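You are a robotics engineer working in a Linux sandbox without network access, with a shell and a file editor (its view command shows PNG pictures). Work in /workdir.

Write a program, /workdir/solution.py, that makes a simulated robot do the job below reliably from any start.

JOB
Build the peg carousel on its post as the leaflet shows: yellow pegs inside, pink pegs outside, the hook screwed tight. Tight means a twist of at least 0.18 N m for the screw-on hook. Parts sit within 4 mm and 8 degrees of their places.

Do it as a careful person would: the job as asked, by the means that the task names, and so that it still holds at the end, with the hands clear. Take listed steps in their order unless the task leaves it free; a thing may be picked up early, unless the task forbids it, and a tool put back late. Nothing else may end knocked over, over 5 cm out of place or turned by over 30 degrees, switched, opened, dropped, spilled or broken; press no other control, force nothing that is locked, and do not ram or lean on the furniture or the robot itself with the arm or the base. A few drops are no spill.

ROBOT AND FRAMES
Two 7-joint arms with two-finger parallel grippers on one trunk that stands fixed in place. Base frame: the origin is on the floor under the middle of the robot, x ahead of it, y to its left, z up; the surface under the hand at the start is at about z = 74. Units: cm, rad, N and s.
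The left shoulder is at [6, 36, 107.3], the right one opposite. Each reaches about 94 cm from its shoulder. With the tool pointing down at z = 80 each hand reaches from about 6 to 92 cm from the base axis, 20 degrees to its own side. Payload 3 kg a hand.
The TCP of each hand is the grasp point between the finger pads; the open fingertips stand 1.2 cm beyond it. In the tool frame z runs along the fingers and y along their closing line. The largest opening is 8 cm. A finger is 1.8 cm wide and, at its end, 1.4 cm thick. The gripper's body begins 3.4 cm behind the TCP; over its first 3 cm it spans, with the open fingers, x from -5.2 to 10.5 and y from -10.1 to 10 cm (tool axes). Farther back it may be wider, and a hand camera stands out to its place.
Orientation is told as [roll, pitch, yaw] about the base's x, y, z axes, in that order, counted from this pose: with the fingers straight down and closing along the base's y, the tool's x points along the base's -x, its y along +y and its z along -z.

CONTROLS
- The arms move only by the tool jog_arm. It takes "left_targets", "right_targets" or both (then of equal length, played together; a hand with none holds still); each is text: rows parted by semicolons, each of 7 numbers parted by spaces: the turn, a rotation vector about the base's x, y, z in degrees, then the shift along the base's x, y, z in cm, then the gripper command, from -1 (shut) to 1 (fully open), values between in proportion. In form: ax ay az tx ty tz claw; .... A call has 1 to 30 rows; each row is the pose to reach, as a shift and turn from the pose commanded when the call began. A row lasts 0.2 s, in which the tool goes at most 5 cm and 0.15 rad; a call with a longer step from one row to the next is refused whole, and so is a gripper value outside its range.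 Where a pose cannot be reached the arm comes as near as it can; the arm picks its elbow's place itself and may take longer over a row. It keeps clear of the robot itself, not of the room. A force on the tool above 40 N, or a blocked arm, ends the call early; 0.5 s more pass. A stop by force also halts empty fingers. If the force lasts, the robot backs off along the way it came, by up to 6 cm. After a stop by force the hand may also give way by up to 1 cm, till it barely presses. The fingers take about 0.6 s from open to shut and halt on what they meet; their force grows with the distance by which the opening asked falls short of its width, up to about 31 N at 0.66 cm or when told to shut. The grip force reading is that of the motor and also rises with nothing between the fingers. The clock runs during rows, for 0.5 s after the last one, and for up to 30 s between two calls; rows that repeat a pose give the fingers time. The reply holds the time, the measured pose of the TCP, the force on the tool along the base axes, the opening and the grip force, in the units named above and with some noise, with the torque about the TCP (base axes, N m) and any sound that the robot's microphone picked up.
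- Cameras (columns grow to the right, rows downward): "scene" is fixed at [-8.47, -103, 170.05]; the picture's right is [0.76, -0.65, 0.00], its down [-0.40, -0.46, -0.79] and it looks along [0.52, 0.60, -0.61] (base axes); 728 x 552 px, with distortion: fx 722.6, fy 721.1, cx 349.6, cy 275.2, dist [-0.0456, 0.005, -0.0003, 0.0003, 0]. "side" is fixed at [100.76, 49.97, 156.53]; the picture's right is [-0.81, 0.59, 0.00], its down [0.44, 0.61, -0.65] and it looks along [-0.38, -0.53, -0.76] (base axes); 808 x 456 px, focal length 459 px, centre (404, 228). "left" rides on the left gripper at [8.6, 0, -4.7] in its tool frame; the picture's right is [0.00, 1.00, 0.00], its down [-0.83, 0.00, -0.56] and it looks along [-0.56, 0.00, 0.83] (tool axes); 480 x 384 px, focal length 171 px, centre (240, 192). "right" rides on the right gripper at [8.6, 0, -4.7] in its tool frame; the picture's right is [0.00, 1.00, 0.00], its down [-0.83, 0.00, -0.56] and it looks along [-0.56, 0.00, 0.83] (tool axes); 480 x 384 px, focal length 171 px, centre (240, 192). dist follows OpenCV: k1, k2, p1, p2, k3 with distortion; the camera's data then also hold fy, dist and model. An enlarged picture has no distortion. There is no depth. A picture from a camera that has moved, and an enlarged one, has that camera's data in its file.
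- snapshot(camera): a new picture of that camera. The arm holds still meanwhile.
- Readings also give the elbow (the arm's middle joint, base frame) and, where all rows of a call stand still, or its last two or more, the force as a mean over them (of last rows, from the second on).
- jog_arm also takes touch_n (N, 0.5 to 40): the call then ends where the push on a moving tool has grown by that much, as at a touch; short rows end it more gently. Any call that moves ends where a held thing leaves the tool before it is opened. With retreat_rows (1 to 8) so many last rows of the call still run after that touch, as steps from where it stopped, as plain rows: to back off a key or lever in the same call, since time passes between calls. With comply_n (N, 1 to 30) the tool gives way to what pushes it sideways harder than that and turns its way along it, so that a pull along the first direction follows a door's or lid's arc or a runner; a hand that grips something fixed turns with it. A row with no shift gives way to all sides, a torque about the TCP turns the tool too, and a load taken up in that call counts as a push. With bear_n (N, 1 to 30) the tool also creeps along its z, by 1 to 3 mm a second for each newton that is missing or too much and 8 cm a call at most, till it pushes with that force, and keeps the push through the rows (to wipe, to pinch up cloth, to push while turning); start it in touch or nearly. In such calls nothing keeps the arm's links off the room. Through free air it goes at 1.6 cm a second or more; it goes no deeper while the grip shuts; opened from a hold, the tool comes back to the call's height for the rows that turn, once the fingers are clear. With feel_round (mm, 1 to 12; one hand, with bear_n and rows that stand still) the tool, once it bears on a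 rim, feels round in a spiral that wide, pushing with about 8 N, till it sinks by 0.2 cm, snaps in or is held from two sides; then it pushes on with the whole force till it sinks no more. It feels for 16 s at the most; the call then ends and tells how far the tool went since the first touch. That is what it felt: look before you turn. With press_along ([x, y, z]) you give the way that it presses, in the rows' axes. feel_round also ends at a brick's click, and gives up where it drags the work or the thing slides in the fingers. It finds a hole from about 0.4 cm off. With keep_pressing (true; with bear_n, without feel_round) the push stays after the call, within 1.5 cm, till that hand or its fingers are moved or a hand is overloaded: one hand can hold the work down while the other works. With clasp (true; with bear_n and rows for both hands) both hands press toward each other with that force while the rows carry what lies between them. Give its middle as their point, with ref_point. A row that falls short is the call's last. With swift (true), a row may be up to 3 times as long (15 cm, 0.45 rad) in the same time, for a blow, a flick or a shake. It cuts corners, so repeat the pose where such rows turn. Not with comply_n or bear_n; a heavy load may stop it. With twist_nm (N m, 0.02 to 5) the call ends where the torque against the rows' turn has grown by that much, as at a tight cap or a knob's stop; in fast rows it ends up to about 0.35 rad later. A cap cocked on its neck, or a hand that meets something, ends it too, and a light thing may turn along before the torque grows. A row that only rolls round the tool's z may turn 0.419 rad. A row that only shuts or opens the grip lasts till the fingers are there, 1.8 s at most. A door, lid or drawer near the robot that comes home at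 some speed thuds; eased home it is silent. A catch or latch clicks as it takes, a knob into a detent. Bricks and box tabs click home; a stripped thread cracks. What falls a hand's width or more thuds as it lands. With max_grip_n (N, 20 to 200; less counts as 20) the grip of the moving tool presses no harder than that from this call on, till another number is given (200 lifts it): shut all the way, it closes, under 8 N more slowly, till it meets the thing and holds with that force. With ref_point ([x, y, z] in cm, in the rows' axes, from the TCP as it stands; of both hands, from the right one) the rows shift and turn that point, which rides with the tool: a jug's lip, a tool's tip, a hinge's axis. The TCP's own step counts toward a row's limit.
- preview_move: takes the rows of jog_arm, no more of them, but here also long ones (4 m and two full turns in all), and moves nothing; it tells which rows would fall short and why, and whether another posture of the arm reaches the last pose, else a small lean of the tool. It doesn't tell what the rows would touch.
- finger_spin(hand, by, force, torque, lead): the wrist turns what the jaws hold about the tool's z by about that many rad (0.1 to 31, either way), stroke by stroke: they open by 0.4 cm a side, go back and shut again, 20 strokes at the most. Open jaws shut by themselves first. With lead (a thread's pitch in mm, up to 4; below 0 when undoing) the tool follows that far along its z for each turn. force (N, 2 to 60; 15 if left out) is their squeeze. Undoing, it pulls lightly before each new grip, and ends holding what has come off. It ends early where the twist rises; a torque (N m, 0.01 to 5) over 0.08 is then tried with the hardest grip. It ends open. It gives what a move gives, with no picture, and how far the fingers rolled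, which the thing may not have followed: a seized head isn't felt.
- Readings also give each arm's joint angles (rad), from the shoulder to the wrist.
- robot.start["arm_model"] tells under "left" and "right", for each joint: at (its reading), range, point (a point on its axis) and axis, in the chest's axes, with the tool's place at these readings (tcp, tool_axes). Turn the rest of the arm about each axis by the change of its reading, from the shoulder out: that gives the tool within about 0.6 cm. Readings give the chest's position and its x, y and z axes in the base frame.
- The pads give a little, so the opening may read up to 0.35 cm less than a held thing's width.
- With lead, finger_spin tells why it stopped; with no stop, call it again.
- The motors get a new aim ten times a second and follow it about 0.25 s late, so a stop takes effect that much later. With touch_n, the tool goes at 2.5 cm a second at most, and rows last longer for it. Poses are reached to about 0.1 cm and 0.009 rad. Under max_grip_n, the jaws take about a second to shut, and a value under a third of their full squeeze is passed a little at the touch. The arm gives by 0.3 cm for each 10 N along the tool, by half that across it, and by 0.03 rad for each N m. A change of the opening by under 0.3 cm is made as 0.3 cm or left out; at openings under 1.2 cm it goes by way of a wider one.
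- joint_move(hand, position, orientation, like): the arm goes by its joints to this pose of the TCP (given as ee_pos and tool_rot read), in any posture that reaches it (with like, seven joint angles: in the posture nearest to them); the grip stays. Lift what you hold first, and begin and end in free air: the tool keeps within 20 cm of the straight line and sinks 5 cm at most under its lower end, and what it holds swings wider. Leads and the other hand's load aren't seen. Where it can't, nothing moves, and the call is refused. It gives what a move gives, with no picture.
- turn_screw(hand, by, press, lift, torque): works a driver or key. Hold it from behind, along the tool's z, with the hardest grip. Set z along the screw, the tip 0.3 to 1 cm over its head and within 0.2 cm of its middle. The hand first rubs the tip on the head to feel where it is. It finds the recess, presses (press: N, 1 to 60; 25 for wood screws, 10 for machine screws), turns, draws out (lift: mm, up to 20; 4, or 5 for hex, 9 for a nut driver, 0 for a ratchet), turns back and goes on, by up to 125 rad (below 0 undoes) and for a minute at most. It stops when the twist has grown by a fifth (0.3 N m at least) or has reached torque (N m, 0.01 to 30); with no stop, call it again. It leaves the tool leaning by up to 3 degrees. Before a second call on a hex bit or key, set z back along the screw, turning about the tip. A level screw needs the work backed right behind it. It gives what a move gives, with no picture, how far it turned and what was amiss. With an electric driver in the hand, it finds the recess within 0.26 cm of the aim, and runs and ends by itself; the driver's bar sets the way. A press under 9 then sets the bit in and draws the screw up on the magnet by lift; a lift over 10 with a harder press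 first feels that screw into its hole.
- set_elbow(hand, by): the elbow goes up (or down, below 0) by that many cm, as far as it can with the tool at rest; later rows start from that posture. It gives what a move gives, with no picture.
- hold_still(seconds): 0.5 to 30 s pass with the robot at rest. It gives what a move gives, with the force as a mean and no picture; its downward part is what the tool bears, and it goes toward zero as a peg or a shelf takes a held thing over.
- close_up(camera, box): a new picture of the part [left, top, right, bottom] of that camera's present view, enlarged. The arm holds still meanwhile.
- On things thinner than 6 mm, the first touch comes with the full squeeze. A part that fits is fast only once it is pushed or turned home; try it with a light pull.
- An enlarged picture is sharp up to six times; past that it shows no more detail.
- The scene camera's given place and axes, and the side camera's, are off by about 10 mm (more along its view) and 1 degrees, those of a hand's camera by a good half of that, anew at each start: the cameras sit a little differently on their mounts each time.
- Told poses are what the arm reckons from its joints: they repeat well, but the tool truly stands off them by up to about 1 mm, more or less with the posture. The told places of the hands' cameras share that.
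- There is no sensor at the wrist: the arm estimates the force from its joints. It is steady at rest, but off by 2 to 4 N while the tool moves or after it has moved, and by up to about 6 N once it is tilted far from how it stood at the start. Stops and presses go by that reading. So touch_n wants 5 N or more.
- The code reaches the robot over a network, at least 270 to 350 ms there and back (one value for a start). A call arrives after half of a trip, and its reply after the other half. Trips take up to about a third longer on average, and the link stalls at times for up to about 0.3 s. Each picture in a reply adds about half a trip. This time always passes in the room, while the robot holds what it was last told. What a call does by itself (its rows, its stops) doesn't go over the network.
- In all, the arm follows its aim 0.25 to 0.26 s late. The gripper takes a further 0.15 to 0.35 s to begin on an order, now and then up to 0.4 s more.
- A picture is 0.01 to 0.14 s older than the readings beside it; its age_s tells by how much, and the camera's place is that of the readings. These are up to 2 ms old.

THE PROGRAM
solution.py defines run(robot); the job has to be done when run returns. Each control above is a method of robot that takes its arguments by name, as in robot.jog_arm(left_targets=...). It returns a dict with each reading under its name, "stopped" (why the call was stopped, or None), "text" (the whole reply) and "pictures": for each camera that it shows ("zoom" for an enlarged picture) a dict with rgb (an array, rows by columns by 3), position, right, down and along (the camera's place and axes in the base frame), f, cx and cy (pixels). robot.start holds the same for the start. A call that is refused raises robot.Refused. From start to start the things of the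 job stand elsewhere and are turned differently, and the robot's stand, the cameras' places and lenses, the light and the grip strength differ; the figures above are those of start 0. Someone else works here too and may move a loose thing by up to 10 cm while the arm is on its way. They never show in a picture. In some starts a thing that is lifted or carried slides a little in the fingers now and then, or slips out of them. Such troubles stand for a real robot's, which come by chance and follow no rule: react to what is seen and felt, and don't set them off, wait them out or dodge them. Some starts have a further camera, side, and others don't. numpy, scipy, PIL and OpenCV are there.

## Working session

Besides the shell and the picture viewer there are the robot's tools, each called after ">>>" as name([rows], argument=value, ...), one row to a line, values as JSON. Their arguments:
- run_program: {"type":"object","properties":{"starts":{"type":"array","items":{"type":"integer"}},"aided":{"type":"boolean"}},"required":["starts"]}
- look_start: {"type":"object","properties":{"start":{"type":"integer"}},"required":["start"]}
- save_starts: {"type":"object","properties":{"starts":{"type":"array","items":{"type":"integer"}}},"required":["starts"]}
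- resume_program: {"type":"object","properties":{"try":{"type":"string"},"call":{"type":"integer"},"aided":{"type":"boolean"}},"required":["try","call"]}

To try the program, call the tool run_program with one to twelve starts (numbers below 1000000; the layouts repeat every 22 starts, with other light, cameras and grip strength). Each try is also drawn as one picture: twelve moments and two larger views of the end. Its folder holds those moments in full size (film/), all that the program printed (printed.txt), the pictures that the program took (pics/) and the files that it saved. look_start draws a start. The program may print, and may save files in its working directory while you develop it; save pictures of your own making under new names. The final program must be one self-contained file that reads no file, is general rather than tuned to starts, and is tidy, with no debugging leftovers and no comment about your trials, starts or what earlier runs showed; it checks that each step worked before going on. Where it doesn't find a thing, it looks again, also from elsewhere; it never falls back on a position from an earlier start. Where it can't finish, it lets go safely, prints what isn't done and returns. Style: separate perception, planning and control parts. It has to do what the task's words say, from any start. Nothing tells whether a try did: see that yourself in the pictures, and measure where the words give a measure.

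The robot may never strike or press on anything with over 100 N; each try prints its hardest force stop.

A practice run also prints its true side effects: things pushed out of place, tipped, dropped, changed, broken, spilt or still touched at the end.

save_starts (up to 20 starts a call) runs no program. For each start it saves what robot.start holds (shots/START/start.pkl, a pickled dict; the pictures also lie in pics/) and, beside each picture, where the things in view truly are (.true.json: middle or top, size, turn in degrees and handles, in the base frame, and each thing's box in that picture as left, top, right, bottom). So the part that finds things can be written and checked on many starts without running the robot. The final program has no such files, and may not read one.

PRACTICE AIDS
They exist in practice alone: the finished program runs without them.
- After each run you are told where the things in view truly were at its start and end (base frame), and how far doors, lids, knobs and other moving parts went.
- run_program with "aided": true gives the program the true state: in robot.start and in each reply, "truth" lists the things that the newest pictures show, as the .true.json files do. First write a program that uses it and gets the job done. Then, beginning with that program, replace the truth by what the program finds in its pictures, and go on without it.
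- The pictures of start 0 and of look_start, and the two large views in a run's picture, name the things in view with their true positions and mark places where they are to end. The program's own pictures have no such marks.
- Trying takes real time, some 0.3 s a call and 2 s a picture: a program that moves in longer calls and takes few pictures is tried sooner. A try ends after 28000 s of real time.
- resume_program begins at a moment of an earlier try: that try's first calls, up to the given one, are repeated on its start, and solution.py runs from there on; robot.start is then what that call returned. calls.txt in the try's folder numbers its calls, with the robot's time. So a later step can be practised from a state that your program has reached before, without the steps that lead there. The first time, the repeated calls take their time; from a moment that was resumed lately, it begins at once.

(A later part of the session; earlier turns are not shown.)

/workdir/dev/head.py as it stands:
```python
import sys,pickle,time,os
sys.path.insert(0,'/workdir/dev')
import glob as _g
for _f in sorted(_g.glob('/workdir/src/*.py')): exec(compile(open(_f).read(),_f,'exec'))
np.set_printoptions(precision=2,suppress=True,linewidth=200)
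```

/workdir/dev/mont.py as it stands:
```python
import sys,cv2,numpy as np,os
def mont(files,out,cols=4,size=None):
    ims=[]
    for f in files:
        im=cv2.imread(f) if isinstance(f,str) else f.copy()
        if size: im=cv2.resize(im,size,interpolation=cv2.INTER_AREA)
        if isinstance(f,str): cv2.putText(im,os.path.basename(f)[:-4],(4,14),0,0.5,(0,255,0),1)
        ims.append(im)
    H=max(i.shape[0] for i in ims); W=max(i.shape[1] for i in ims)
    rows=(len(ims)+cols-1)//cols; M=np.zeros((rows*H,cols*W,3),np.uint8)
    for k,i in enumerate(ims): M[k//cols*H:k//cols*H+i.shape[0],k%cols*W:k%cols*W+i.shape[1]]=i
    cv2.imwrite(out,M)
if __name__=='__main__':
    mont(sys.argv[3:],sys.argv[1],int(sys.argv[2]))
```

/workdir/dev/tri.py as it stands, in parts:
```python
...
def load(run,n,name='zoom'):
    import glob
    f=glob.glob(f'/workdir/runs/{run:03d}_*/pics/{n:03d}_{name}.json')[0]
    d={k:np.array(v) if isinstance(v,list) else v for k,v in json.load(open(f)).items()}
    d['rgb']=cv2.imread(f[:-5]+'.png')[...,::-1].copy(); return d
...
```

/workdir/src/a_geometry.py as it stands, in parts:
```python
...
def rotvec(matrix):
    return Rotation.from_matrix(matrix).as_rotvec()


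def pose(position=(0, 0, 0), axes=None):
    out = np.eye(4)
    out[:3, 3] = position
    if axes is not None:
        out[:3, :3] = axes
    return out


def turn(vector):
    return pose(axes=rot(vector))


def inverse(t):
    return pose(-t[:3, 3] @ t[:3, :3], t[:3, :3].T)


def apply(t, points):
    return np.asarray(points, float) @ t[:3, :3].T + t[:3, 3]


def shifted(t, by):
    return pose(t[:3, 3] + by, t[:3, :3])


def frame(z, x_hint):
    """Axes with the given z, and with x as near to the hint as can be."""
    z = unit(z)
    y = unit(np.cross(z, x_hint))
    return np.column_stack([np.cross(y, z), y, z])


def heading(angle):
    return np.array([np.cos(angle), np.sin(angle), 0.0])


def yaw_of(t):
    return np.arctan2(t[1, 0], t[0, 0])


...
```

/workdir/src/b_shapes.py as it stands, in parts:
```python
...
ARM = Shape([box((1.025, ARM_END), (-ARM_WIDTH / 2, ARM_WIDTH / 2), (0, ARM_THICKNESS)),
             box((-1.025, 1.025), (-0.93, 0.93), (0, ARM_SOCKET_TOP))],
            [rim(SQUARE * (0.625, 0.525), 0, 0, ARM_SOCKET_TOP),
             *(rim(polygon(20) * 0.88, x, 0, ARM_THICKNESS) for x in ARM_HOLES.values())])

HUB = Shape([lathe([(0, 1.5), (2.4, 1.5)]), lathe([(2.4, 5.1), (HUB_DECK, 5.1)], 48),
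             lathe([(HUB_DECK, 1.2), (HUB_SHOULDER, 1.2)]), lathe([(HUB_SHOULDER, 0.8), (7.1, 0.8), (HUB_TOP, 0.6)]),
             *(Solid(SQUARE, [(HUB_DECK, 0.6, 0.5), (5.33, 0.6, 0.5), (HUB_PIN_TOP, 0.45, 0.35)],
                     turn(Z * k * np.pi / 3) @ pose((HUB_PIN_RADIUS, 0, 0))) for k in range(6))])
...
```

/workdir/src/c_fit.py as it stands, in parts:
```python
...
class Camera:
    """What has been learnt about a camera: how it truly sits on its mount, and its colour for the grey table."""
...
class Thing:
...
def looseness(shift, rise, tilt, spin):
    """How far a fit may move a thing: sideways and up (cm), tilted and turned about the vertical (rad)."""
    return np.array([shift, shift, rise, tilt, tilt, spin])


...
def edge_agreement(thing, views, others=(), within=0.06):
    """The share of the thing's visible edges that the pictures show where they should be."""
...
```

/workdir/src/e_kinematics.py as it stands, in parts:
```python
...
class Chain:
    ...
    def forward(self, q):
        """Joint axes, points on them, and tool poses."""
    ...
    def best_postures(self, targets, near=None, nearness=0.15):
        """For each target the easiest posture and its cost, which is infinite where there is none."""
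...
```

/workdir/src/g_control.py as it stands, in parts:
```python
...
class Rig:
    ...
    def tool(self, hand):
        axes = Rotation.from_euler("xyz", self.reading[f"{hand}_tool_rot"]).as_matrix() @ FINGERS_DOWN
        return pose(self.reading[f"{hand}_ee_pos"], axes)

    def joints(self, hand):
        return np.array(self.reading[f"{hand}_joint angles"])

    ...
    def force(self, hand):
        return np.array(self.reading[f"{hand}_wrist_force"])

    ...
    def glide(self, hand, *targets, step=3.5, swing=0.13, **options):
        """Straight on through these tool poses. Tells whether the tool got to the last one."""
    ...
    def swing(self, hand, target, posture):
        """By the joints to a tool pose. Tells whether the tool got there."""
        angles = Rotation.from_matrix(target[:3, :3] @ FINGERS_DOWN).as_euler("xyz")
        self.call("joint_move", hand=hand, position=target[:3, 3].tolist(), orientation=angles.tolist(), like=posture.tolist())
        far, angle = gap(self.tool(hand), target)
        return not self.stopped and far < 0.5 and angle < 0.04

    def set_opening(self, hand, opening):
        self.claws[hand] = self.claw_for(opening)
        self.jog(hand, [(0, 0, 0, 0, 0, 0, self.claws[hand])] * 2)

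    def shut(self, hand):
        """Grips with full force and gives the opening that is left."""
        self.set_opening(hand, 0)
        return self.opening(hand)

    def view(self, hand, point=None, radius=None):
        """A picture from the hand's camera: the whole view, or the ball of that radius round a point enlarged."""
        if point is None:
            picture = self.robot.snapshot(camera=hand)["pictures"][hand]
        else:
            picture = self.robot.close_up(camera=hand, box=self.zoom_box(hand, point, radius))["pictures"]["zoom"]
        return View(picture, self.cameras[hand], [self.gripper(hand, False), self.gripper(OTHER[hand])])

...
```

```bash
cd /workdir; cat > dev/x.py <<'E'
exec(open('/workdir/dev/head.py').read())
def start0(robot):
    rig=Rig(robot)
    rig.cameras['left']=Camera(pose((-0.466,0.091,-0.272),rot(np.radians([0.081,-0.16,0.334]))),np.array([56.,56,53]))
    rig.cameras['right']=Camera(pose((0.43,-0.48,-0.87),rot(np.radians([0.28,0.53,0.29]))),np.array([58.,56,52]))
    return rig
def down(p,yaw=0,pitch=0): return pose(p,rot(Z*yaw)@rot(Y*pitch)@FINGERS_DOWN)
def go(rig,h,T):
    q,c=rig.chains[h].best_postures(T,rig.joints(h)); ok=rig.swing(h,T,q[0])
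    if not ok: print('swing failed',h,c,rig.reading['text'][:300])
def st(rig,h,tag=''):
    r=rig.reading; print(tag,h,rig.tool(h)[:3,3],'F',rig.force(h),'T',np.array(r[h+'_ft_torque']),'op',r[h+'_opening'],r[h+'_finger_force'],r['stopped'])
E
cat > solution.py <<'E'
exec(open('/workdir/dev/x.py').read())
def run(robot):
    rig=start0(robot)
    G=down((55,0,98),-np.pi/2,-np.pi/4)
    print(G)
    G=down((55,0,98),-np.pi/2,np.pi/4)
    print(G)
    go(rig,'right',down((50,-30,105),np.pi/2,np.pi/4))
    go(rig,'left',G); rig.set_opening('left',1.2); rig.set_opening('right',3.6)
    R=G@pose((-4.1,0,0),frame(X,Z))
    go(rig,'right',R@pose((0,0,-8)))
    for d in (-4,-2,-1,0,1,2):
        ok=rig.glide('right',R@pose((0,0,d)),step=1.5); print(d,ok,gap(rig.tool('right'),R@pose((0,0,d))),rig.stopped, rig.reading['text'][:200] if not ok else '')
        if d==0: rig.view('left'); rig.view('right'); robot.snapshot(camera='scene')
    rig.glide('right',R@pose((0,0,-15)))
    go(rig,'right',down((45,-35,108)))
    # hub
    rig.set_opening('left',4)
    H=Thing('hub',HUB,pose((46,14.9,74),rot(Z*np.radians(-71))),'white')
    T=down((46,14.9,74+6.98),np.radians(-11))
    go(rig,'left',shifted(T,Z*8)); v=rig.view('left',H.middle,7); fit([H],[v],FLAT); print(H.at[:3,3],np.degrees(yaw_of(H.at)))
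    rig.glide('left',shifted(T,Z*1),T); print('shut',rig.shut('left'))
    rig.glide('left',shifted(T,Z*20)); robot.hold_still(seconds=1); st(rig,'left')
    G=down((55,0,103),-np.pi/2,1.1); go(rig,'left',G)
    P=apply(G,(0,0,6.98))
    for roll,d in((0.0,13),(0.5,13)):
        C=pose(P+rot(Z*roll)@G[:3,2]*d,frame(-rot(Z*roll)@G[:3,2],X))
        T=C@inverse(CAMERA_MOUNT)
        if T[2,0]>0: T=C@turn(Z*np.pi)@inverse(CAMERA_MOUNT)
        print(T[:3,3],T[:3,2],rig.chains['right'].best_postures(T)[1])
    G=down((55,5,108),-np.pi/2,1.5); go(rig,'left',G); P=apply(G,(0,0,6.98))
    for k in (0,.4):
        C=pose(P+heading(-np.pi/2+k)*15,frame(-heading(-np.pi/2+k),np.cross(Z,heading(-np.pi/2+k))))
        Ts=[C@turn(Z*a)@inverse(CAMERA_MOUNT) for a in(0,np.pi)]
        T=min(Ts,key=lambda t:t[2,2]); go(rig,'right',T); rig.view('right',P,6); rig.view('right',P,2.5)
E
```

```text
(no output)
```

>>> run_program(starts=[0])

```text
start 0: the program crashed; ended at 3 s after 2 calls; force stops 0; side effects: none; picture: runs/008_start0/film.png
truly, at the start (base frame, cm): carousel hub middle [46.0, 14.9, 77.7], turned -71.0 degrees; carousel arm middle [58.8, -22.2, 75.4], turned 120.0 degrees; carousel arm middle [50.6, -37.9, 75.4], turned -92.0 degrees; carousel arm middle [75.6, -19.2, 75.4], turned -79.0 degrees; carousel arm middle [85.7, -52.7, 75.4], turned -55.0 degrees; carousel arm middle [71.7, -38.9, 75.4], turned 104.0 degrees; carousel arm middle [46.5, -11.7, 75.4], turned -175.0 degrees; swivel peg middle [50.8, 3.7, 74.8], turned -8.0 degrees; swivel peg middle [56.1, 5.1, 74.8], turned -170.0 degrees; swivel peg middle [63.2, -2.2, 74.8], turned 109.0 degrees; swivel peg middle [57.2, -6.6, 74.8], turned -180.0 degrees; swivel peg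 middle [79.9, -4.8, 74.8], turned 101.0 degrees; swivel peg middle [82.0, -15.6, 74.8], turned 140.0 degrees; swivel peg middle [74.5, -4.4, 74.9], turned 5.0 degrees; swivel peg middle [79.8, 25.9, 74.8], turned 148.0 degrees; swivel peg middle [69.8, -16.2, 74.9], turned -33.0 degrees
truly, at the end (base frame, cm): carousel hub middle [46.0, 14.9, 77.7], turned -71.0 degrees; carousel arm middle [58.8, -22.2, 75.4], turned 120.0 degrees; carousel arm middle [50.6, -37.9, 75.4], turned -92.0 degrees; carousel arm middle [75.6, -19.2, 75.4], turned -79.0 degrees; carousel arm middle [85.7, -52.7, 75.4], turned -55.0 degrees; carousel arm middle [71.7, -38.9, 75.4], turned 104.0 degrees; carousel arm middle [46.5, -11.7, 75.4], turned -175.0 degrees; swivel peg middle [50.8, 3.7, 74.8], turned -8.0 degrees; swivel peg middle [56.1, 5.1, 74.8], turned -170.0 degrees; swivel peg middle [63.2, -2.2, 74.8], turned 109.0 degrees; swivel peg middle [57.2, -6.6, 74.8], turned -180.0 degrees; swivel peg middle [79.9, -4.8, 74.8], turned 101.0 degrees; swivel peg middle [82.0, -15.6, 74.8], turned 140.0 degrees; swivel peg middle [74.5, -4.4, 74.9], turned 5.0 degrees; swivel peg middle [79.8, 25.9, 74.8], turned 148.0 degrees; swivel peg middle [69.8, -16.2, 74.9], turned -33.0 degrees
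[[-0.    1.    0.   55.  ]
 [ 0.71  0.   -0.71  0.  ]
 [-0.71  0.   -0.71 98.  ]
 [ 0.    0.    0.    1.  ]]
[[-0.    1.   -0.   55.  ]
 [ 0.71  0.    0.71  0.  ]
 [ 0.71  0.   -0.71 98.  ]
 [ 0.    0.    0.    1.  ]]
Traceback (most recent call last):
  File "solution.py", line 9, in run
    go(rig,'left',G); rig.set_opening('left',1.2); rig.set_opening('right',3.6)
    ~~^^^^^^^^^^^^^^
  File "<string>", line 9, in go
  File "/workdir/src/g_control.py", line 78, in swing
    self.call("joint_move", hand=hand, position=target[:3, 3].tolist(), orientation=angles.tolist(), like=posture.tolist())
    ~~~~~~~~~^^^^^^^^^^^^^^^^^^^^^^^^^^^^^^^^^^^^^^^^^^^^^^^^^^^^^^^^^^^^^^^^^^^^^^^^^^^^^^^^^^^^^^^^^^^^^^^^^^^^^^^^^^^^^^
  File "/workdir/src/g_control.py", line 51, in call
    raise Trouble(f"{name} was refused: {refusal}") from None
<run_path>.Trouble: joint_move was refused: it found no way there; nothing moved
```

```bash
cd /workdir; python3 - <<'E'
s=open('solution.py').read()
s=s.replace("""    print(G)
    G=down((55,0,98),-np.pi/2,np.pi/4)
    print(G)
""","").replace("np.pi/2,np.pi/4))","np.pi/2,-np.pi/4))")
a=s.index("    G=down((55,0,103)"); b=s.index("    G=down((55,5,108)")
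s=s[:a]+s[b:].replace("1.5); go","-1.5); go")
open('solution.py','w').write(s)
E
```

```text
(no output)
```

>>> run_program(starts=[0])

```text
start 0: the program crashed; ended at 43 s after 24 calls; force stops 0; side effects: pc hub is still touched; picture: runs/009_start0/film.png
truly, at the start (base frame, cm): carousel hub middle [46.0, 14.9, 77.7], turned -71.0 degrees; carousel arm middle [58.8, -22.2, 75.4], turned 120.0 degrees; carousel arm middle [50.6, -37.9, 75.4], turned -92.0 degrees; carousel arm middle [75.6, -19.2, 75.4], turned -79.0 degrees; carousel arm middle [85.7, -52.7, 75.4], turned -55.0 degrees; carousel arm middle [71.7, -38.9, 75.4], turned 104.0 degrees; carousel arm middle [46.5, -11.7, 75.4], turned -175.0 degrees; swivel peg middle [50.8, 3.7, 74.8], turned -8.0 degrees; swivel peg middle [56.1, 5.1, 74.8], turned -170.0 degrees; swivel peg middle [63.2, -2.2, 74.8], turned 109.0 degrees; swivel peg middle [57.2, -6.6, 74.8], turned -180.0 degrees; swivel peg middle [79.9, -4.8, 74.8], turned 101.0 degrees; swivel peg middle [82.0, -15.6, 74.8], turned 140.0 degrees; swivel peg middle [74.5, -4.4, 74.9], turned 5.0 degrees; swivel peg middle [79.8, 25.9, 74.8], turned 148.0 degrees; swivel peg middle [69.8, -16.2, 74.9], turned -33.0 degrees
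truly, at the end (base frame, cm): carousel hub middle [45.9, 14.9, 97.7], turned -71.0 degrees; carousel arm middle [58.8, -22.2, 75.4], turned 120.0 degrees; carousel arm middle [50.6, -37.9, 75.4], turned -92.0 degrees; carousel arm middle [75.6, -19.2, 75.4], turned -79.0 degrees; carousel arm middle [85.7, -52.7, 75.4], turned -55.0 degrees; carousel arm middle [71.7, -38.9, 75.4], turned 104.0 degrees; carousel arm middle [46.5, -11.7, 75.4], turned -175.0 degrees; swivel peg middle [50.8, 3.7, 74.8], turned -8.0 degrees; swivel peg middle [56.1, 5.1, 74.8], turned -170.0 degrees; swivel peg middle [63.2, -2.2, 74.8], turned 109.0 degrees; swivel peg middle [57.2, -6.6, 74.8], turned -180.0 degrees; swivel peg middle [79.9, -4.8, 74.8], turned 101.0 degrees; swivel peg middle [82.0, -15.6, 74.8], turned 140.0 degrees; swivel peg middle [74.5, -4.4, 74.9], turned 5.0 degrees; swivel peg middle [79.8, 25.9, 74.8], turned 148.0 degrees; swivel peg middle [69.8, -16.2, 74.9], turned -33.0 degrees
-4 True (np.float64(0.03692096568712863), np.float64(0.0063817427474209066)) None 
-2 True (np.float64(0.08825809086212594), np.float64(0.00322832091969886)) None 
-1 True (np.float64(0.14892712811226944), np.float64(0.006807979978222146)) None 
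0 True (np.float64(0.09590632466934056), np.float64(0.00322832091969886)) None 
1 True (np.float64(0.06458120339883378), np.float64(0.0030018639352632735)) None 
2 True (np.float64(0.047530018092005716), np.float64(0.004845782322669356)) None 
[45.87 15.   74.06] -70.90674657907756
shut 1.5
 left [ 45.96  14.91 100.98] F [ 0.   1.2 -1. ] T [-0.22  0.04  0.06] op 1.5 31.0 None
Traceback (most recent call last):
  File "solution.py", line 21, in run
    G=down((55,5,108),-np.pi/2,-1.5); go(rig,'left',G); P=apply(G,(0,0,6.98))
                                      ~~^^^^^^^^^^^^^^
  File "<string>", line 9, in go
  File "/workdir/src/g_control.py", line 78, in swing
    self.call("joint_move", hand=hand, position=target[:3, 3].tolist(), orientation=angles.tolist(), like=posture.tolist())
    ~~~~~~~~~^^^^^^^^^^^^^^^^^^^^^^^^^^^^^^^^^^^^^^^^^^^^^^^^^^^^^^^^^^^^^^^^^^^^^^^^^^^^^^^^^^^^^^^^^^^^^^^^^^^^^^^^^^^^^^
  File "/workdir/src/g_control.py", line 51, in call
    raise Trouble(f"{name} was refused: {refusal}") from None
<run_path>.Trouble: joint_move was refused: it found no way there; nothing moved
```

```bash
cd /workdir; ls runs/009_start0/pics | grep png; cat runs/009_start0/calls.txt | tr '\n' ';'; python3 dev/mont.py dev/m.png 3 $(ls runs/009_start0/pics/*.png | grep -v 000_)
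python3 - <<'E'
exec(open('/workdir/dev/x.py').read())
s=pickle.load(open('shots/0/start.pkl','rb'))
class R: start=s
rig=Rig(R)
for p in(-1.0,-1.2,-1.5):
  for P in((55,5,108),(55,0,100),(50,-5,100),(60,10,100)):
    print(p,P,rig.chains['left'].best_postures(down(P,-np.pi/2,p)),rig.chains['right'].best_postures(down(P,np.pi/2,p))[1])
print(rig.chains['left'].low,rig.chains['left'].high)
E
```

```text
000_left.png
000_right.png
000_scene.png
000_side.png
013_left.png
014_right.png
015_scene.png
024_zoom.png
1 3.9 s joint_move;2 8.1 s joint_move;3 10.1 s jog_arm;4 12.1 s jog_arm;5 13.8 s joint_move;6 15.3 s jog_arm;7 16.7 s jog_arm;8 17.8 s jog_arm;9 18.8 s jog_arm;10 19.2 s snapshot;11 19.8 s snapshot;12 20.4 s snapshot;13 21.7 s jog_arm;14 22.8 s jog_arm;15 24.7 s jog_arm;16 28.2 s joint_move;17 30.0 s jog_arm;18 34.1 s joint_move;19 34.5 s close_up;20 36.4 s jog_arm;21 38.3 s jog_arm;22 40.4 s jog_arm;23 42.3 s hold_still;-1.0 (55, 5, 108) (array([[ 0.31,  0.  ,  0.05,  2.22,  1.26,  0.97, -2.01]]), array([0.23])) [0.25]
-1.0 (55, 0, 100) (array([[ 0.36,  0.19,  0.12,  2.18,  1.41,  0.84, -2.16]]), array([0.29])) [0.29]
-1.0 (50, -5, 100) (array([[ 0.5 ,  0.14,  0.12,  2.23,  1.53,  0.74, -2.18]]), array([0.34])) [0.3]
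-1.0 (60, 10, 100) (array([[ 0.14,  0.22,  0.1 ,  2.13,  1.26,  1.01, -2.18]]), array([0.23])) [0.27]
-1.2 (55, 5, 108) (array([[ 0.26,  0.03,  0.05,  2.24,  1.47,  1.1 , -2.19]]), array([0.3])) [0.34]
-1.2 (55, 0, 100) (array([[ 0.3 ,  0.22,  0.12,  2.19,  1.6 ,  1.  , -2.35]]), array([0.37])) [0.37]
-1.2 (50, -5, 100) (array([[ 0.45,  0.17,  0.12,  2.26,  1.74,  0.91, -2.38]]), array([0.43])) [0.37]
-1.2 (60, 10, 100) (array([[ 0.08,  0.27,  0.12,  2.13,  1.42,  1.15, -2.33]]), array([0.29])) [0.37]
-1.5 (55, 5, 108) (array([[ 0.18,  0.11,  0.07,  2.26,  1.7 ,  1.34, -2.38]]), array([0.4])) [0.46]
-1.5 (55, 0, 100) (array([[ 0.21,  0.31,  0.15,  2.2 ,  1.79,  1.28, -2.54]]), array([0.46])) [0.46]
-1.5 (50, -5, 100) (array([[ 0.35,  0.26,  0.14,  2.28,  1.93,  1.21, -2.59]]), array([0.52])) [0.44]
-1.5 (60, 10, 100) (array([[-0.01,  0.37,  0.14,  2.12,  1.59,  1.4 , -2.49]]), array([0.37])) [0.48]
[-2.86 -1.73 -2.86  0.55 -2.86 -0.58 -3.65] [2.86 1.73 2.86 3.04 2.86 3.12 2.08]
```

View /workdir/dev/m.png

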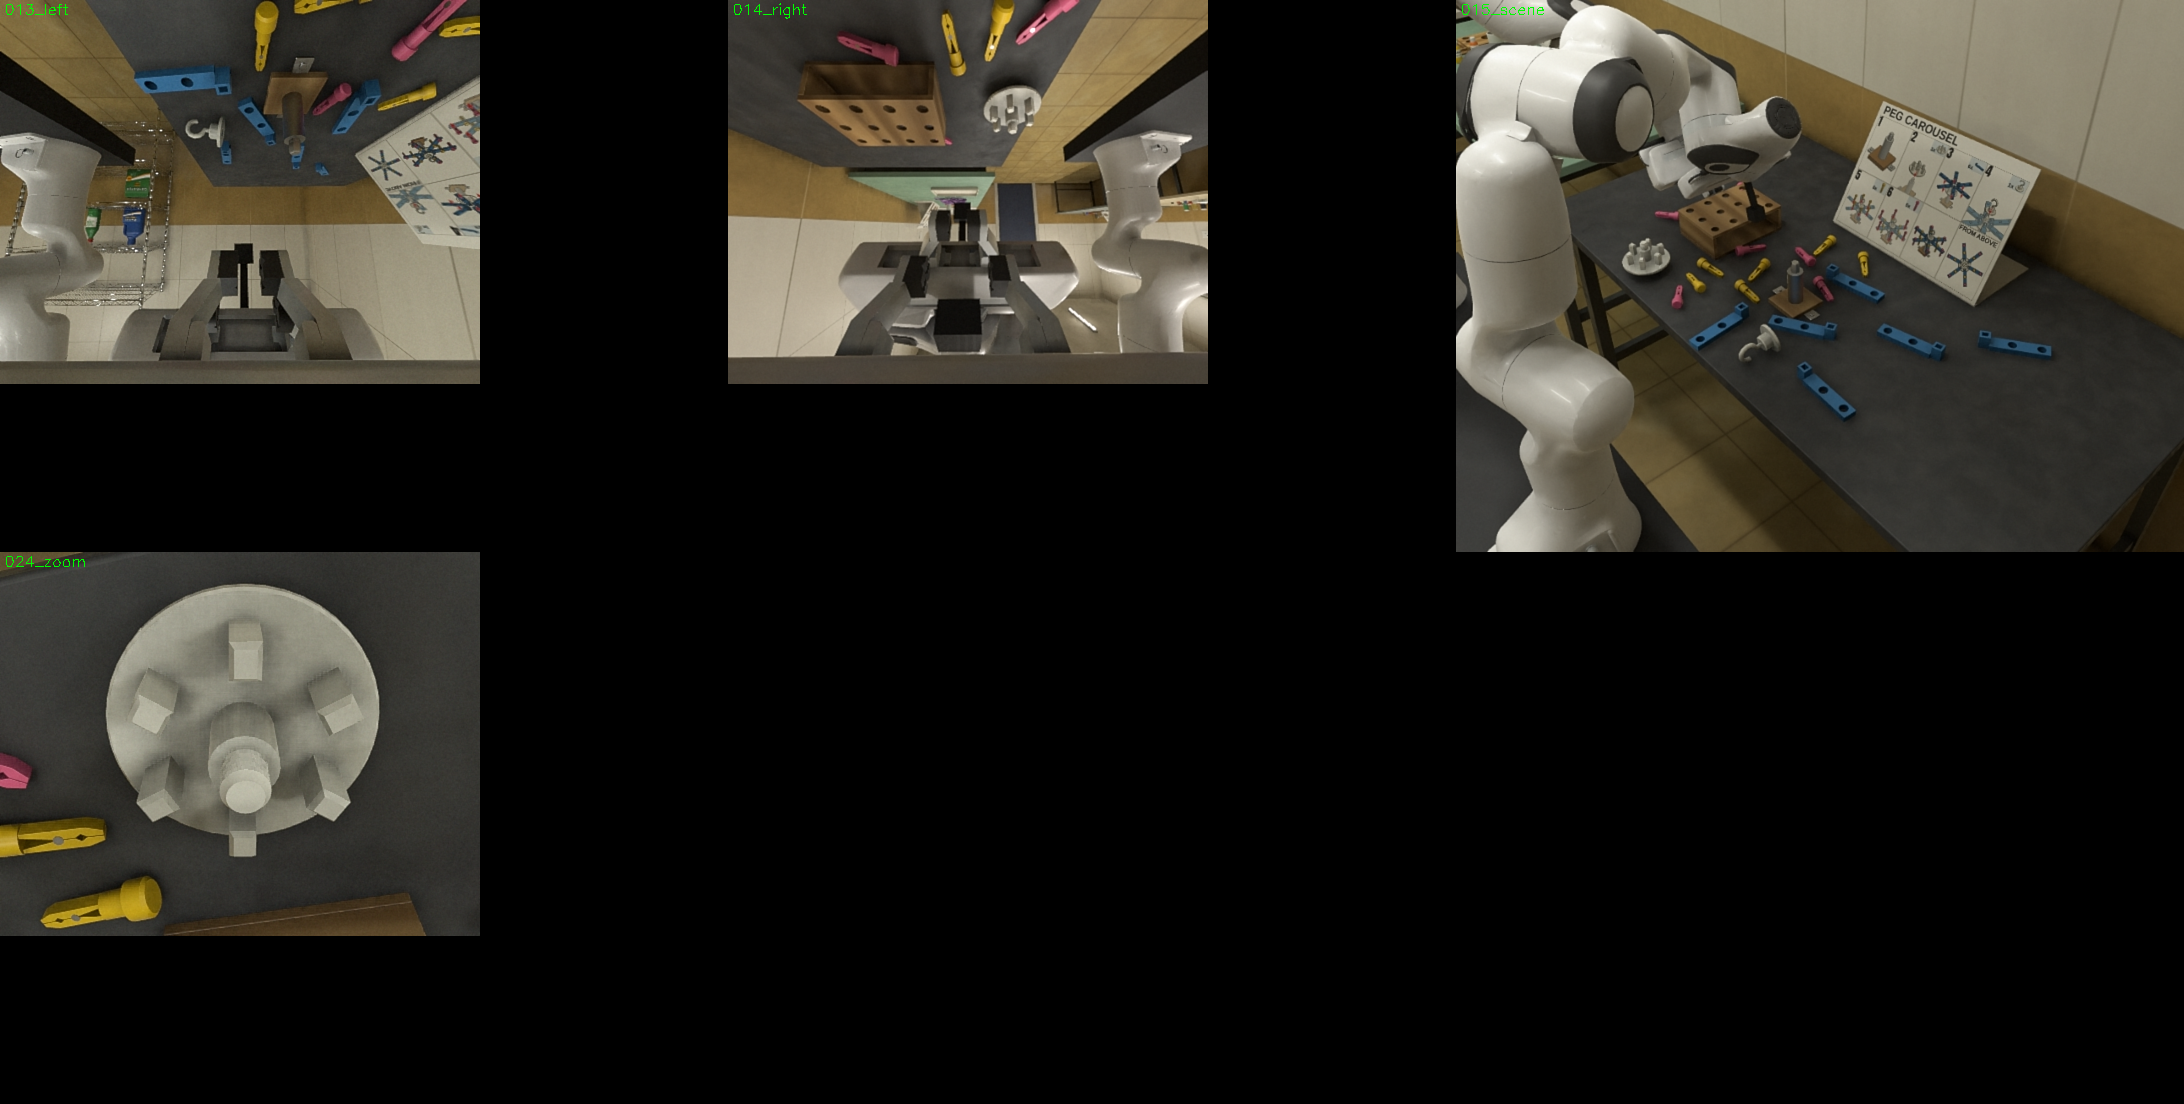

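```bash
cd /workdir; cat > solution.py <<'E'
exec(open('/workdir/dev/x.py').read())
def run(robot):
    rig=start0(robot) if 'arm_model' in robot.start else None
    print(list(robot.start)[:40])
    if rig is None:
        s=pickle.load(open('/workdir/shots/0/start.pkl','rb')); robot.start={**s,**robot.start,'pictures':s['pictures']}; rig=start0(robot)
    robot.start['pictures']=pickle.load(open('/workdir/shots/0/start.pkl','rb'))['pictures']
    ch=rig.chains['left']; q0=rig.joints('left'); print(q0)
    for p in(-1.5,-1.3,-1.0):
        G=down((55,5,108),-np.pi/2,p); q=ch.best_postures(G,q0)[0][0]; print(q)
        print(ch.forward(q0+np.linspace(0,1,7)[:,None]*(q-q0))[2][:,:3,3].T)
        try: rig.swing('left',G,q); print('ok',p); break
        except Trouble as e: print(e)
    G=down((55,5,108),-np.pi/2,-1.5); print(rig.glide('left',G),rig.joints('left'));P=apply(G,(0,0,6.98))
    for k in (0,.4):
        C=pose(P+heading(-np.pi/2+k)*15,frame(-heading(-np.pi/2+k),np.cross(Z,heading(-np.pi/2+k))))
        Ts=[C@turn(Z*a)@inverse(CAMERA_MOUNT) for a in(0,np.pi)]
        T=min(Ts,key=lambda t:t[2,2])
        T=min(Ts,key=lambda t:rig.chains['right'].best_postures(t)[1][0]); print(T[:3,3],T[:3,2])
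        try: go(rig,'right',T)
        except Trouble as e: print(e); rig.glide('right',T)
        rig.view('right',P,6); rig.view('right',P,2.5)
    print('TOOL',rig.tool('left').tolist())
E
```

```text
(no output)
```

>>> resume_program(try="009_start0", call=23)

```text
start 0: the program ran to its end; ended at 57 s after 9 calls; force stops 0; side effects: pc peg10 on the floor; picture: runs/010_start0/film.png
truly, at the start (base frame, cm): carousel hub middle [46.0, 14.9, 77.7], turned -71.0 degrees; carousel arm middle [58.8, -22.2, 75.4], turned 120.0 degrees; carousel arm middle [50.6, -37.9, 75.4], turned -92.0 degrees; carousel arm middle [75.6, -19.2, 75.4], turned -79.0 degrees; carousel arm middle [85.7, -52.7, 75.4], turned -55.0 degrees; carousel arm middle [71.7, -38.9, 75.4], turned 104.0 degrees; carousel arm middle [46.5, -11.7, 75.4], turned -175.0 degrees; swivel peg middle [50.8, 3.7, 74.8], turned -8.0 degrees; swivel peg middle [56.1, 5.1, 74.8], turned -170.0 degrees; swivel peg middle [63.2, -2.2, 74.8], turned 109.0 degrees; swivel peg middle [57.2, -6.6, 74.8], turned -180.0 degrees; swivel peg middle [79.9, -4.8, 74.8], turned 101.0 degrees; swivel peg middle [82.0, -15.6, 74.8], turned 140.0 degrees; swivel peg middle [74.5, -4.4, 74.9], turned 5.0 degrees; swivel peg middle [79.8, 25.9, 74.8], turned 148.0 degrees; swivel peg middle [69.8, -16.2, 74.9], turned -33.0 degrees
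truly, at the end (base frame, cm): carousel hub middle [49.5, 15.7, 77.5], turned -128.0 degrees; carousel arm middle [58.8, -22.2, 75.4], turned 120.0 degrees; carousel arm middle [50.6, -37.9, 75.4], turned -92.0 degrees; carousel arm middle [75.6, -19.2, 75.4], turned -79.0 degrees; carousel arm middle [85.7, -52.7, 75.4], turned -55.0 degrees; carousel arm middle [71.7, -38.9, 75.4], turned 104.0 degrees; carousel arm middle [46.5, -11.7, 75.4], turned -175.0 degrees; swivel peg middle [47.9, 4.9, 74.9], turned -12.0 degrees; swivel peg middle [63.2, -1.2, 74.9], turned 115.0 degrees; swivel peg middle [63.6, -2.9, 74.9], turned 109.0 degrees; swivel peg middle [57.2, -6.6, 74.8], turned -180.0 degrees; swivel peg middle [79.9, -4.8, 74.8], turned 101.0 degrees; swivel peg middle [82.0, -15.6, 74.8], turned 140.0 degrees; swivel peg middle [74.5, -4.4, 74.9], turned 5.0 degrees; swivel peg middle [79.8, 25.9, 74.8], turned 148.0 degrees; swivel peg middle [69.8, -16.2, 74.9], turned -33.0 degrees
['stopped', 'text', 't', 'left_ee_pos', 'left_tool_rot', 'left_wrist_force', 'left_mean force', 'left_ft_torque', 'left_opening', 'left_finger_force', 'left_joint angles', 'left_elbow', 'right_ee_pos', 'right_tool_rot', 'right_wrist_force', 'right_mean force', 'right_ft_torque', 'right_opening', 'right_finger_force', 'right_joint angles', 'right_elbow', 'chest position', 'chest axes', 'pictures', 'arm_model']
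[ 0.42 -0.21  0.07  2.47  0.02  0.88  0.28]
[ 0.18  0.11  0.07  2.26  1.7   1.34 -2.38]
[[ 45.95  45.04  44.72  45.4   47.34  50.6   55.  ]
 [ 14.83  13.58  11.49   9.01   6.69   5.16   5.  ]
 [101.02  99.85  99.63 100.46 102.27 104.88 108.  ]]
joint_move was refused: it found no way there; nothing moved
[ 0.23  0.05  0.06  2.25  1.55  1.18 -2.26]
[[ 45.95  45.7   45.96  46.93  48.75  51.47  55.  ]
 [ 14.83  13.37  11.42   9.26   7.22   5.68   5.  ]
 [101.02 100.53 100.7  101.57 103.15 105.34 108.  ]]
ok -1.3
True [ 0.23  0.11  0.01  2.26  1.7   1.35 -2.38]
[ 55.    -8.26 112.01] [ 0.    0.83 -0.56]
[ 57.45  -7.76 112.01] [-0.32  0.76 -0.56]
TOOL [[0.0019783348592513073, 0.9999939294177917, 0.002868330306813771, 55.07], [0.0727051381894614, 0.0027169099809369324, -0.9973497788043102, 5.05], [-0.997351517305727, 0.0021816341856050747, -0.07269932186921829, 108.06], [0.0, 0.0, 0.0, 1.0]]
```

View /workdir/runs/010_start0/film.png

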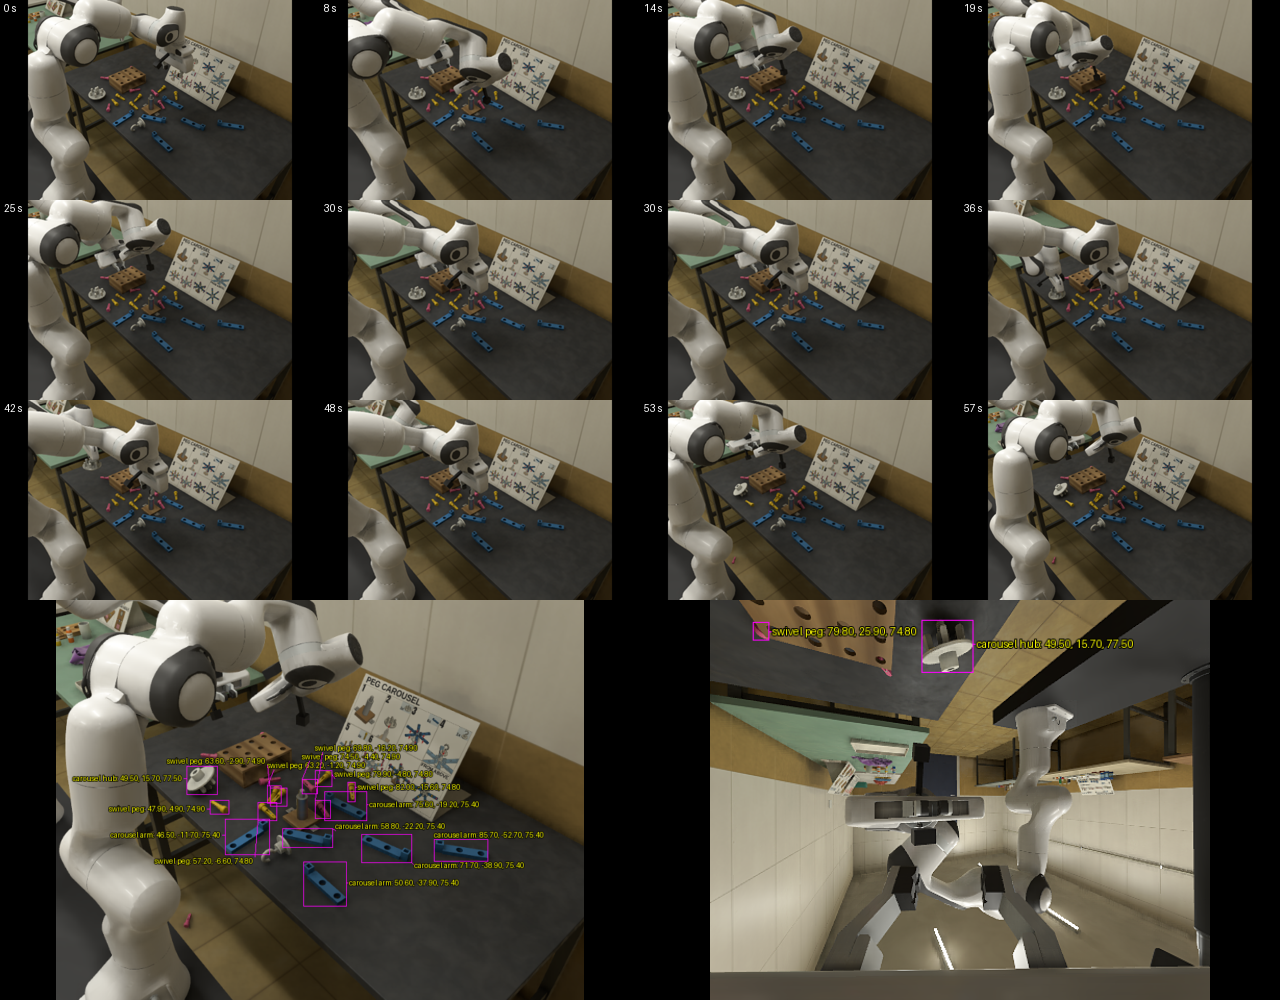

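```bash
cd /workdir; tail -12 runs/010_start0/calls.txt | tr '\n' ';'; ls runs/010_start0/film runs/010_start0/pics | tr '\n' ' '
```

```text
20 36.4 s jog_arm;21 38.3 s jog_arm;22 40.4 s jog_arm;23 42.3 s hold_still;24 47.5 s joint_move;25 49.5 s jog_arm;26 53.2 s joint_move;27 53.6 s close_up;28 54.2 s close_up;29 56.0 s joint_move;30 56.5 s close_up;31 57.0 s close_up;runs/010_start0/film: 00_0s.png 01_8s.png 02_14s.png 03_19s.png 04_25s.png 05_30s.png 06_30s.png 07_36s.png 08_42s.png 09_48s.png 10_53s.png 11_57s.png  runs/010_start0/pics: 038_zoom.json 038_zoom.png 039_zoom.json 039_zoom.png 041_zoom.json 041_zoom.png 042_zoom.json 042_zoom.png 
```

```bash
cd /workdir; python3 - <<'E'
s=open('dev/x.py').read()
s=s.replace("""    rig=Rig(robot)
""","""    if not robot.start.get('pictures') or 'left' not in robot.start['pictures']: robot.start['pictures']=pickle.load(open('/workdir/shots/0/start.pkl','rb'))['pictures']
    rig=Rig(robot)
    for h in HANDS:
        if rig.reading[h+'_finger_force']>10: rig.claws[h]=-1
""")
s=s.replace("ok=rig.swing(h,T,q[0])","""ok=False
    try: ok=rig.swing(h,T,q[0])
    except Trouble:
        q0=rig.joints(h); print('refused dq',q[0]-q0); m=(q0+q[0])/2; rig.swing(h,rig.chains[h].forward(m)[2][0],m); ok=rig.swing(h,T,q[0])""")
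open('dev/x.py','w').write(s)
E
cat > solution.py <<'E'
exec(open('/workdir/dev/x.py').read())
def run(robot):
    rig=start0(robot)
    G=down((55,5,108),-np.pi/2,-1.5); go(rig,'left',G); P=apply(G,(0,0,6.98))
    for k in (0,.4):
        C=pose(P+heading(-np.pi/2+k)*15,frame(-heading(-np.pi/2+k),np.cross(Z,heading(-np.pi/2+k))))
        Ts=[C@turn(Z*a)@inverse(CAMERA_MOUNT) for a in(0,np.pi)]
        T=min(Ts,key=lambda t:rig.chains['right'].best_postures(t)[1][0])
        go(rig,'right',T)
        rig.view('right',P,6); rig.view('right',P,2.5)
    rig.view('left',apply(G,(0,0,4)),6)
    go(rig,'right',down((45,-40,108)))
    T=down((63,-15,74+8.6+6.98),np.radians(-60))
    go(rig,'left',shifted(T,Z*5)); rig.view('left'); rig.view('left',(63,-15,84),7)
E
```

```text
(no output)
```

>>> resume_program(try="009_start0", call=23)

```text
start 0: the program ran to its end; ended at 66 s after 14 calls; force stops 0; side effects: pc hub is still touched; picture: runs/011_start0/film.png
truly, at the start (base frame, cm): carousel hub middle [46.0, 14.9, 77.7], turned -71.0 degrees; carousel arm middle [58.8, -22.2, 75.4], turned 120.0 degrees; carousel arm middle [50.6, -37.9, 75.4], turned -92.0 degrees; carousel arm middle [75.6, -19.2, 75.4], turned -79.0 degrees; carousel arm middle [85.7, -52.7, 75.4], turned -55.0 degrees; carousel arm middle [71.7, -38.9, 75.4], turned 104.0 degrees; carousel arm middle [46.5, -11.7, 75.4], turned -175.0 degrees; swivel peg middle [50.8, 3.7, 74.8], turned -8.0 degrees; swivel peg middle [56.1, 5.1, 74.8], turned -170.0 degrees; swivel peg middle [63.2, -2.2, 74.8], turned 109.0 degrees; swivel peg middle [57.2, -6.6, 74.8], turned -180.0 degrees; swivel peg middle [79.9, -4.8, 74.8], turned 101.0 degrees; swivel peg middle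 [82.0, -15.6, 74.8], turned 140.0 degrees; swivel peg middle [74.5, -4.4, 74.9], turned 5.0 degrees; swivel peg middle [79.8, 25.9, 74.8], turned 148.0 degrees; swivel peg middle [69.8, -16.2, 74.9], turned -33.0 degrees
truly, at the end (base frame, cm): carousel hub middle [62.8, -14.9, 91.4], turned -121.0 degrees; carousel arm middle [58.8, -22.2, 75.4], turned 120.0 degrees; carousel arm middle [50.6, -37.9, 75.4], turned -92.0 degrees; carousel arm middle [75.6, -19.2, 75.4], turned -79.0 degrees; carousel arm middle [85.7, -52.7, 75.4], turned -55.0 degrees; carousel arm middle [71.7, -38.9, 75.4], turned 104.0 degrees; carousel arm middle [46.5, -11.7, 75.4], turned -175.0 degrees; swivel peg middle [50.8, 3.7, 74.8], turned -8.0 degrees; swivel peg middle [56.1, 5.1, 74.8], turned -170.0 degrees; swivel peg middle [63.2, -2.2, 74.8], turned 109.0 degrees; swivel peg middle [57.2, -6.6, 74.8], turned -180.0 degrees; swivel peg middle [79.9, -4.8, 74.8], turned 101.0 degrees; swivel peg middle [82.0, -15.6, 74.8], turned 140.0 degrees; swivel peg middle [74.5, -4.4, 74.9], turned 5.0 degrees; swivel peg middle [79.8, 25.9, 74.8], turned 148.0 degrees; swivel peg middle [69.8, -16.2, 74.9], turned -33.0 degrees
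refused dq [-0.24  0.32  0.01 -0.21  1.68  0.46 -2.66]
```

```bash
cd /workdir; python3 dev/mont.py dev/m.png 3 $(ls runs/011_start0/pics/*.png | grep -v 000_ | sed -n '1,3p;5,7p'); tail -15 runs/011_start0/calls.txt | tr '\n' ';'
```

```text
22 40.4 s jog_arm;23 42.3 s hold_still;24 45.5 s joint_move;25 48.4 s joint_move;26 52.1 s joint_move;27 52.4 s close_up;28 53.0 s close_up;29 54.9 s joint_move;30 55.3 s close_up;31 55.8 s close_up;32 56.4 s close_up;33 60.3 s joint_move;34 64.9 s joint_move;35 65.2 s snapshot;36 65.8 s close_up;
```

View /workdir/dev/m.png

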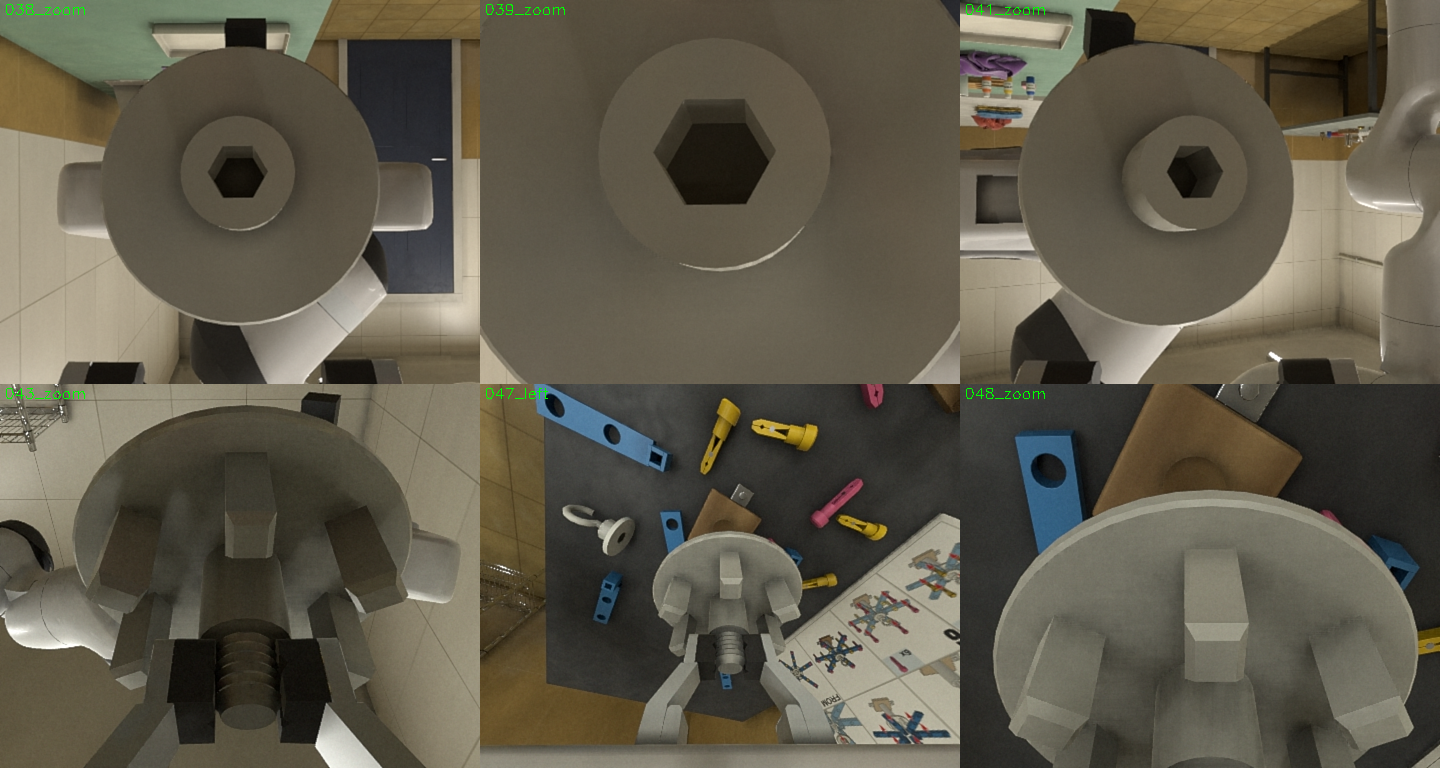

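```bash
cd /workdir; sed -i 's/lathe(\[(0, 1.5), (2.4, 1.5)\])/lathe([(0, 1.85), (2.4, 1.85)])/' src/b_shapes.py
cat > solution.py <<'E'
exec(open('/workdir/dev/x.py').read())
def run(robot):
    rig=start0(robot); h='left'
    T=down((63,-15,74+8.6+6.98),np.radians(-90+60))
    rig.glide(h,shifted(T,Z*4))
    t=rig.tool(h); H=Thing('hub',HUB,pose(apply(t,(0,0,6.98)),rot(Z*np.radians(-90))),'white')
    v=rig.view(h,H.middle,5.5); fit([H],[v],looseness(1,1,.05,.1)); g=inverse(t)@H.at; print(g[:3,3],np.degrees(rotvec(g[:3,:3]@FINGERS_DOWN)),H.at[:3,3],H.at[:3,2],np.degrees(yaw_of(H.at)))
    goal=pose((63,-15,82.6),rot(Z*np.radians(-90)))@inverse(g)
    rig.glide(h,shifted(goal,Z*2.8)); st(rig,h,'pre')
    for z in (2.4,2.0,1.6,1.2,.8,.4,0.15,0,-.15,-.3):
        rig.glide(h,shifted(goal,Z*z),touch_n=15); st(rig,h,z)
        if rig.stopped: break
    rig.set_opening(h,4); rig.glide(h,shifted(rig.tool(h),Z*6)); v=rig.view(h,(63,-15,86),6.5)
    H.at=goal@g; fit([H],[v],looseness(1,1,.05,.1)); print(H.at[:3,3],H.at[:3,2],np.degrees(yaw_of(H.at)))
    go(rig,h,down((45,30,108)))
    h='right'
    A=Thing('arm',ARM,pose((50.6,-37.9,74),rot(Z*np.radians(-92)))@pose((-5.74,0,0)),'blue')
    G=pose((4.0,0,1.35),np.diag([1.,-1,-1]))
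    rig.set_opening(h,4.5); go(rig,h,shifted(A.at@G,Z*8)); v=rig.view(h,A.middle,8); fit([A],[v],FLAT); print('arm',A.middle,np.degrees(yaw_of(A.at)),edge_agreement(A,[v]))
    rig.glide(h,shifted(A.at@G,Z*2),A.at@G); print(rig.shut(h)); rig.glide(h,shifted(A.at@G,Z*20))
    P=H.at@pose((3.5,0,2.9))
    rig.glide(h,shifted(P@G,Z*4)); t=rig.tool(h); A.at=t@inverse(G)
    v=rig.view(h,apply(P,(0,0,3)),6); v2=rig.view(h)
    fit([A],[v,v2],looseness(1,1,.05,.05)); g=inverse(t)@A.at; print('in hand',(G@g)[:3,3],np.degrees(rotvec((G@g)[:3,:3])))
    fit([H],[v],looseness(1,1,.05,.1),others=[A]); print(H.at[:3,3],H.at[:3,2],np.degrees(yaw_of(H.at)))
    goal=H.at@pose((3.5,0,2.9))@inverse(g)
    rig.glide(h,shifted(goal,Z*3.2)); st(rig,h,'pre'); rig.view(h,apply(P,(0,0,3)),3)
    for z in (2.8,2.5,2.2,1.8,1.2,.8,.4,0.15,0,-.15,-.3):
        rig.glide(h,shifted(goal,Z*z),touch_n=15); st(rig,h,z)
        if rig.stopped: break
    rig.set_opening(h,4); rig.glide(h,shifted(rig.tool(h),Z*6)); v=rig.view(h,apply(P,(3,0,1)),9)
    A.at=goal@g; fit([A],[v],looseness(1,1,.05,.1),others=[H]); d=inverse(H.at)@A.at; print(d[:3,3],np.degrees(rotvec(d[:3,:3])))
E
```

```text
(no output)
```

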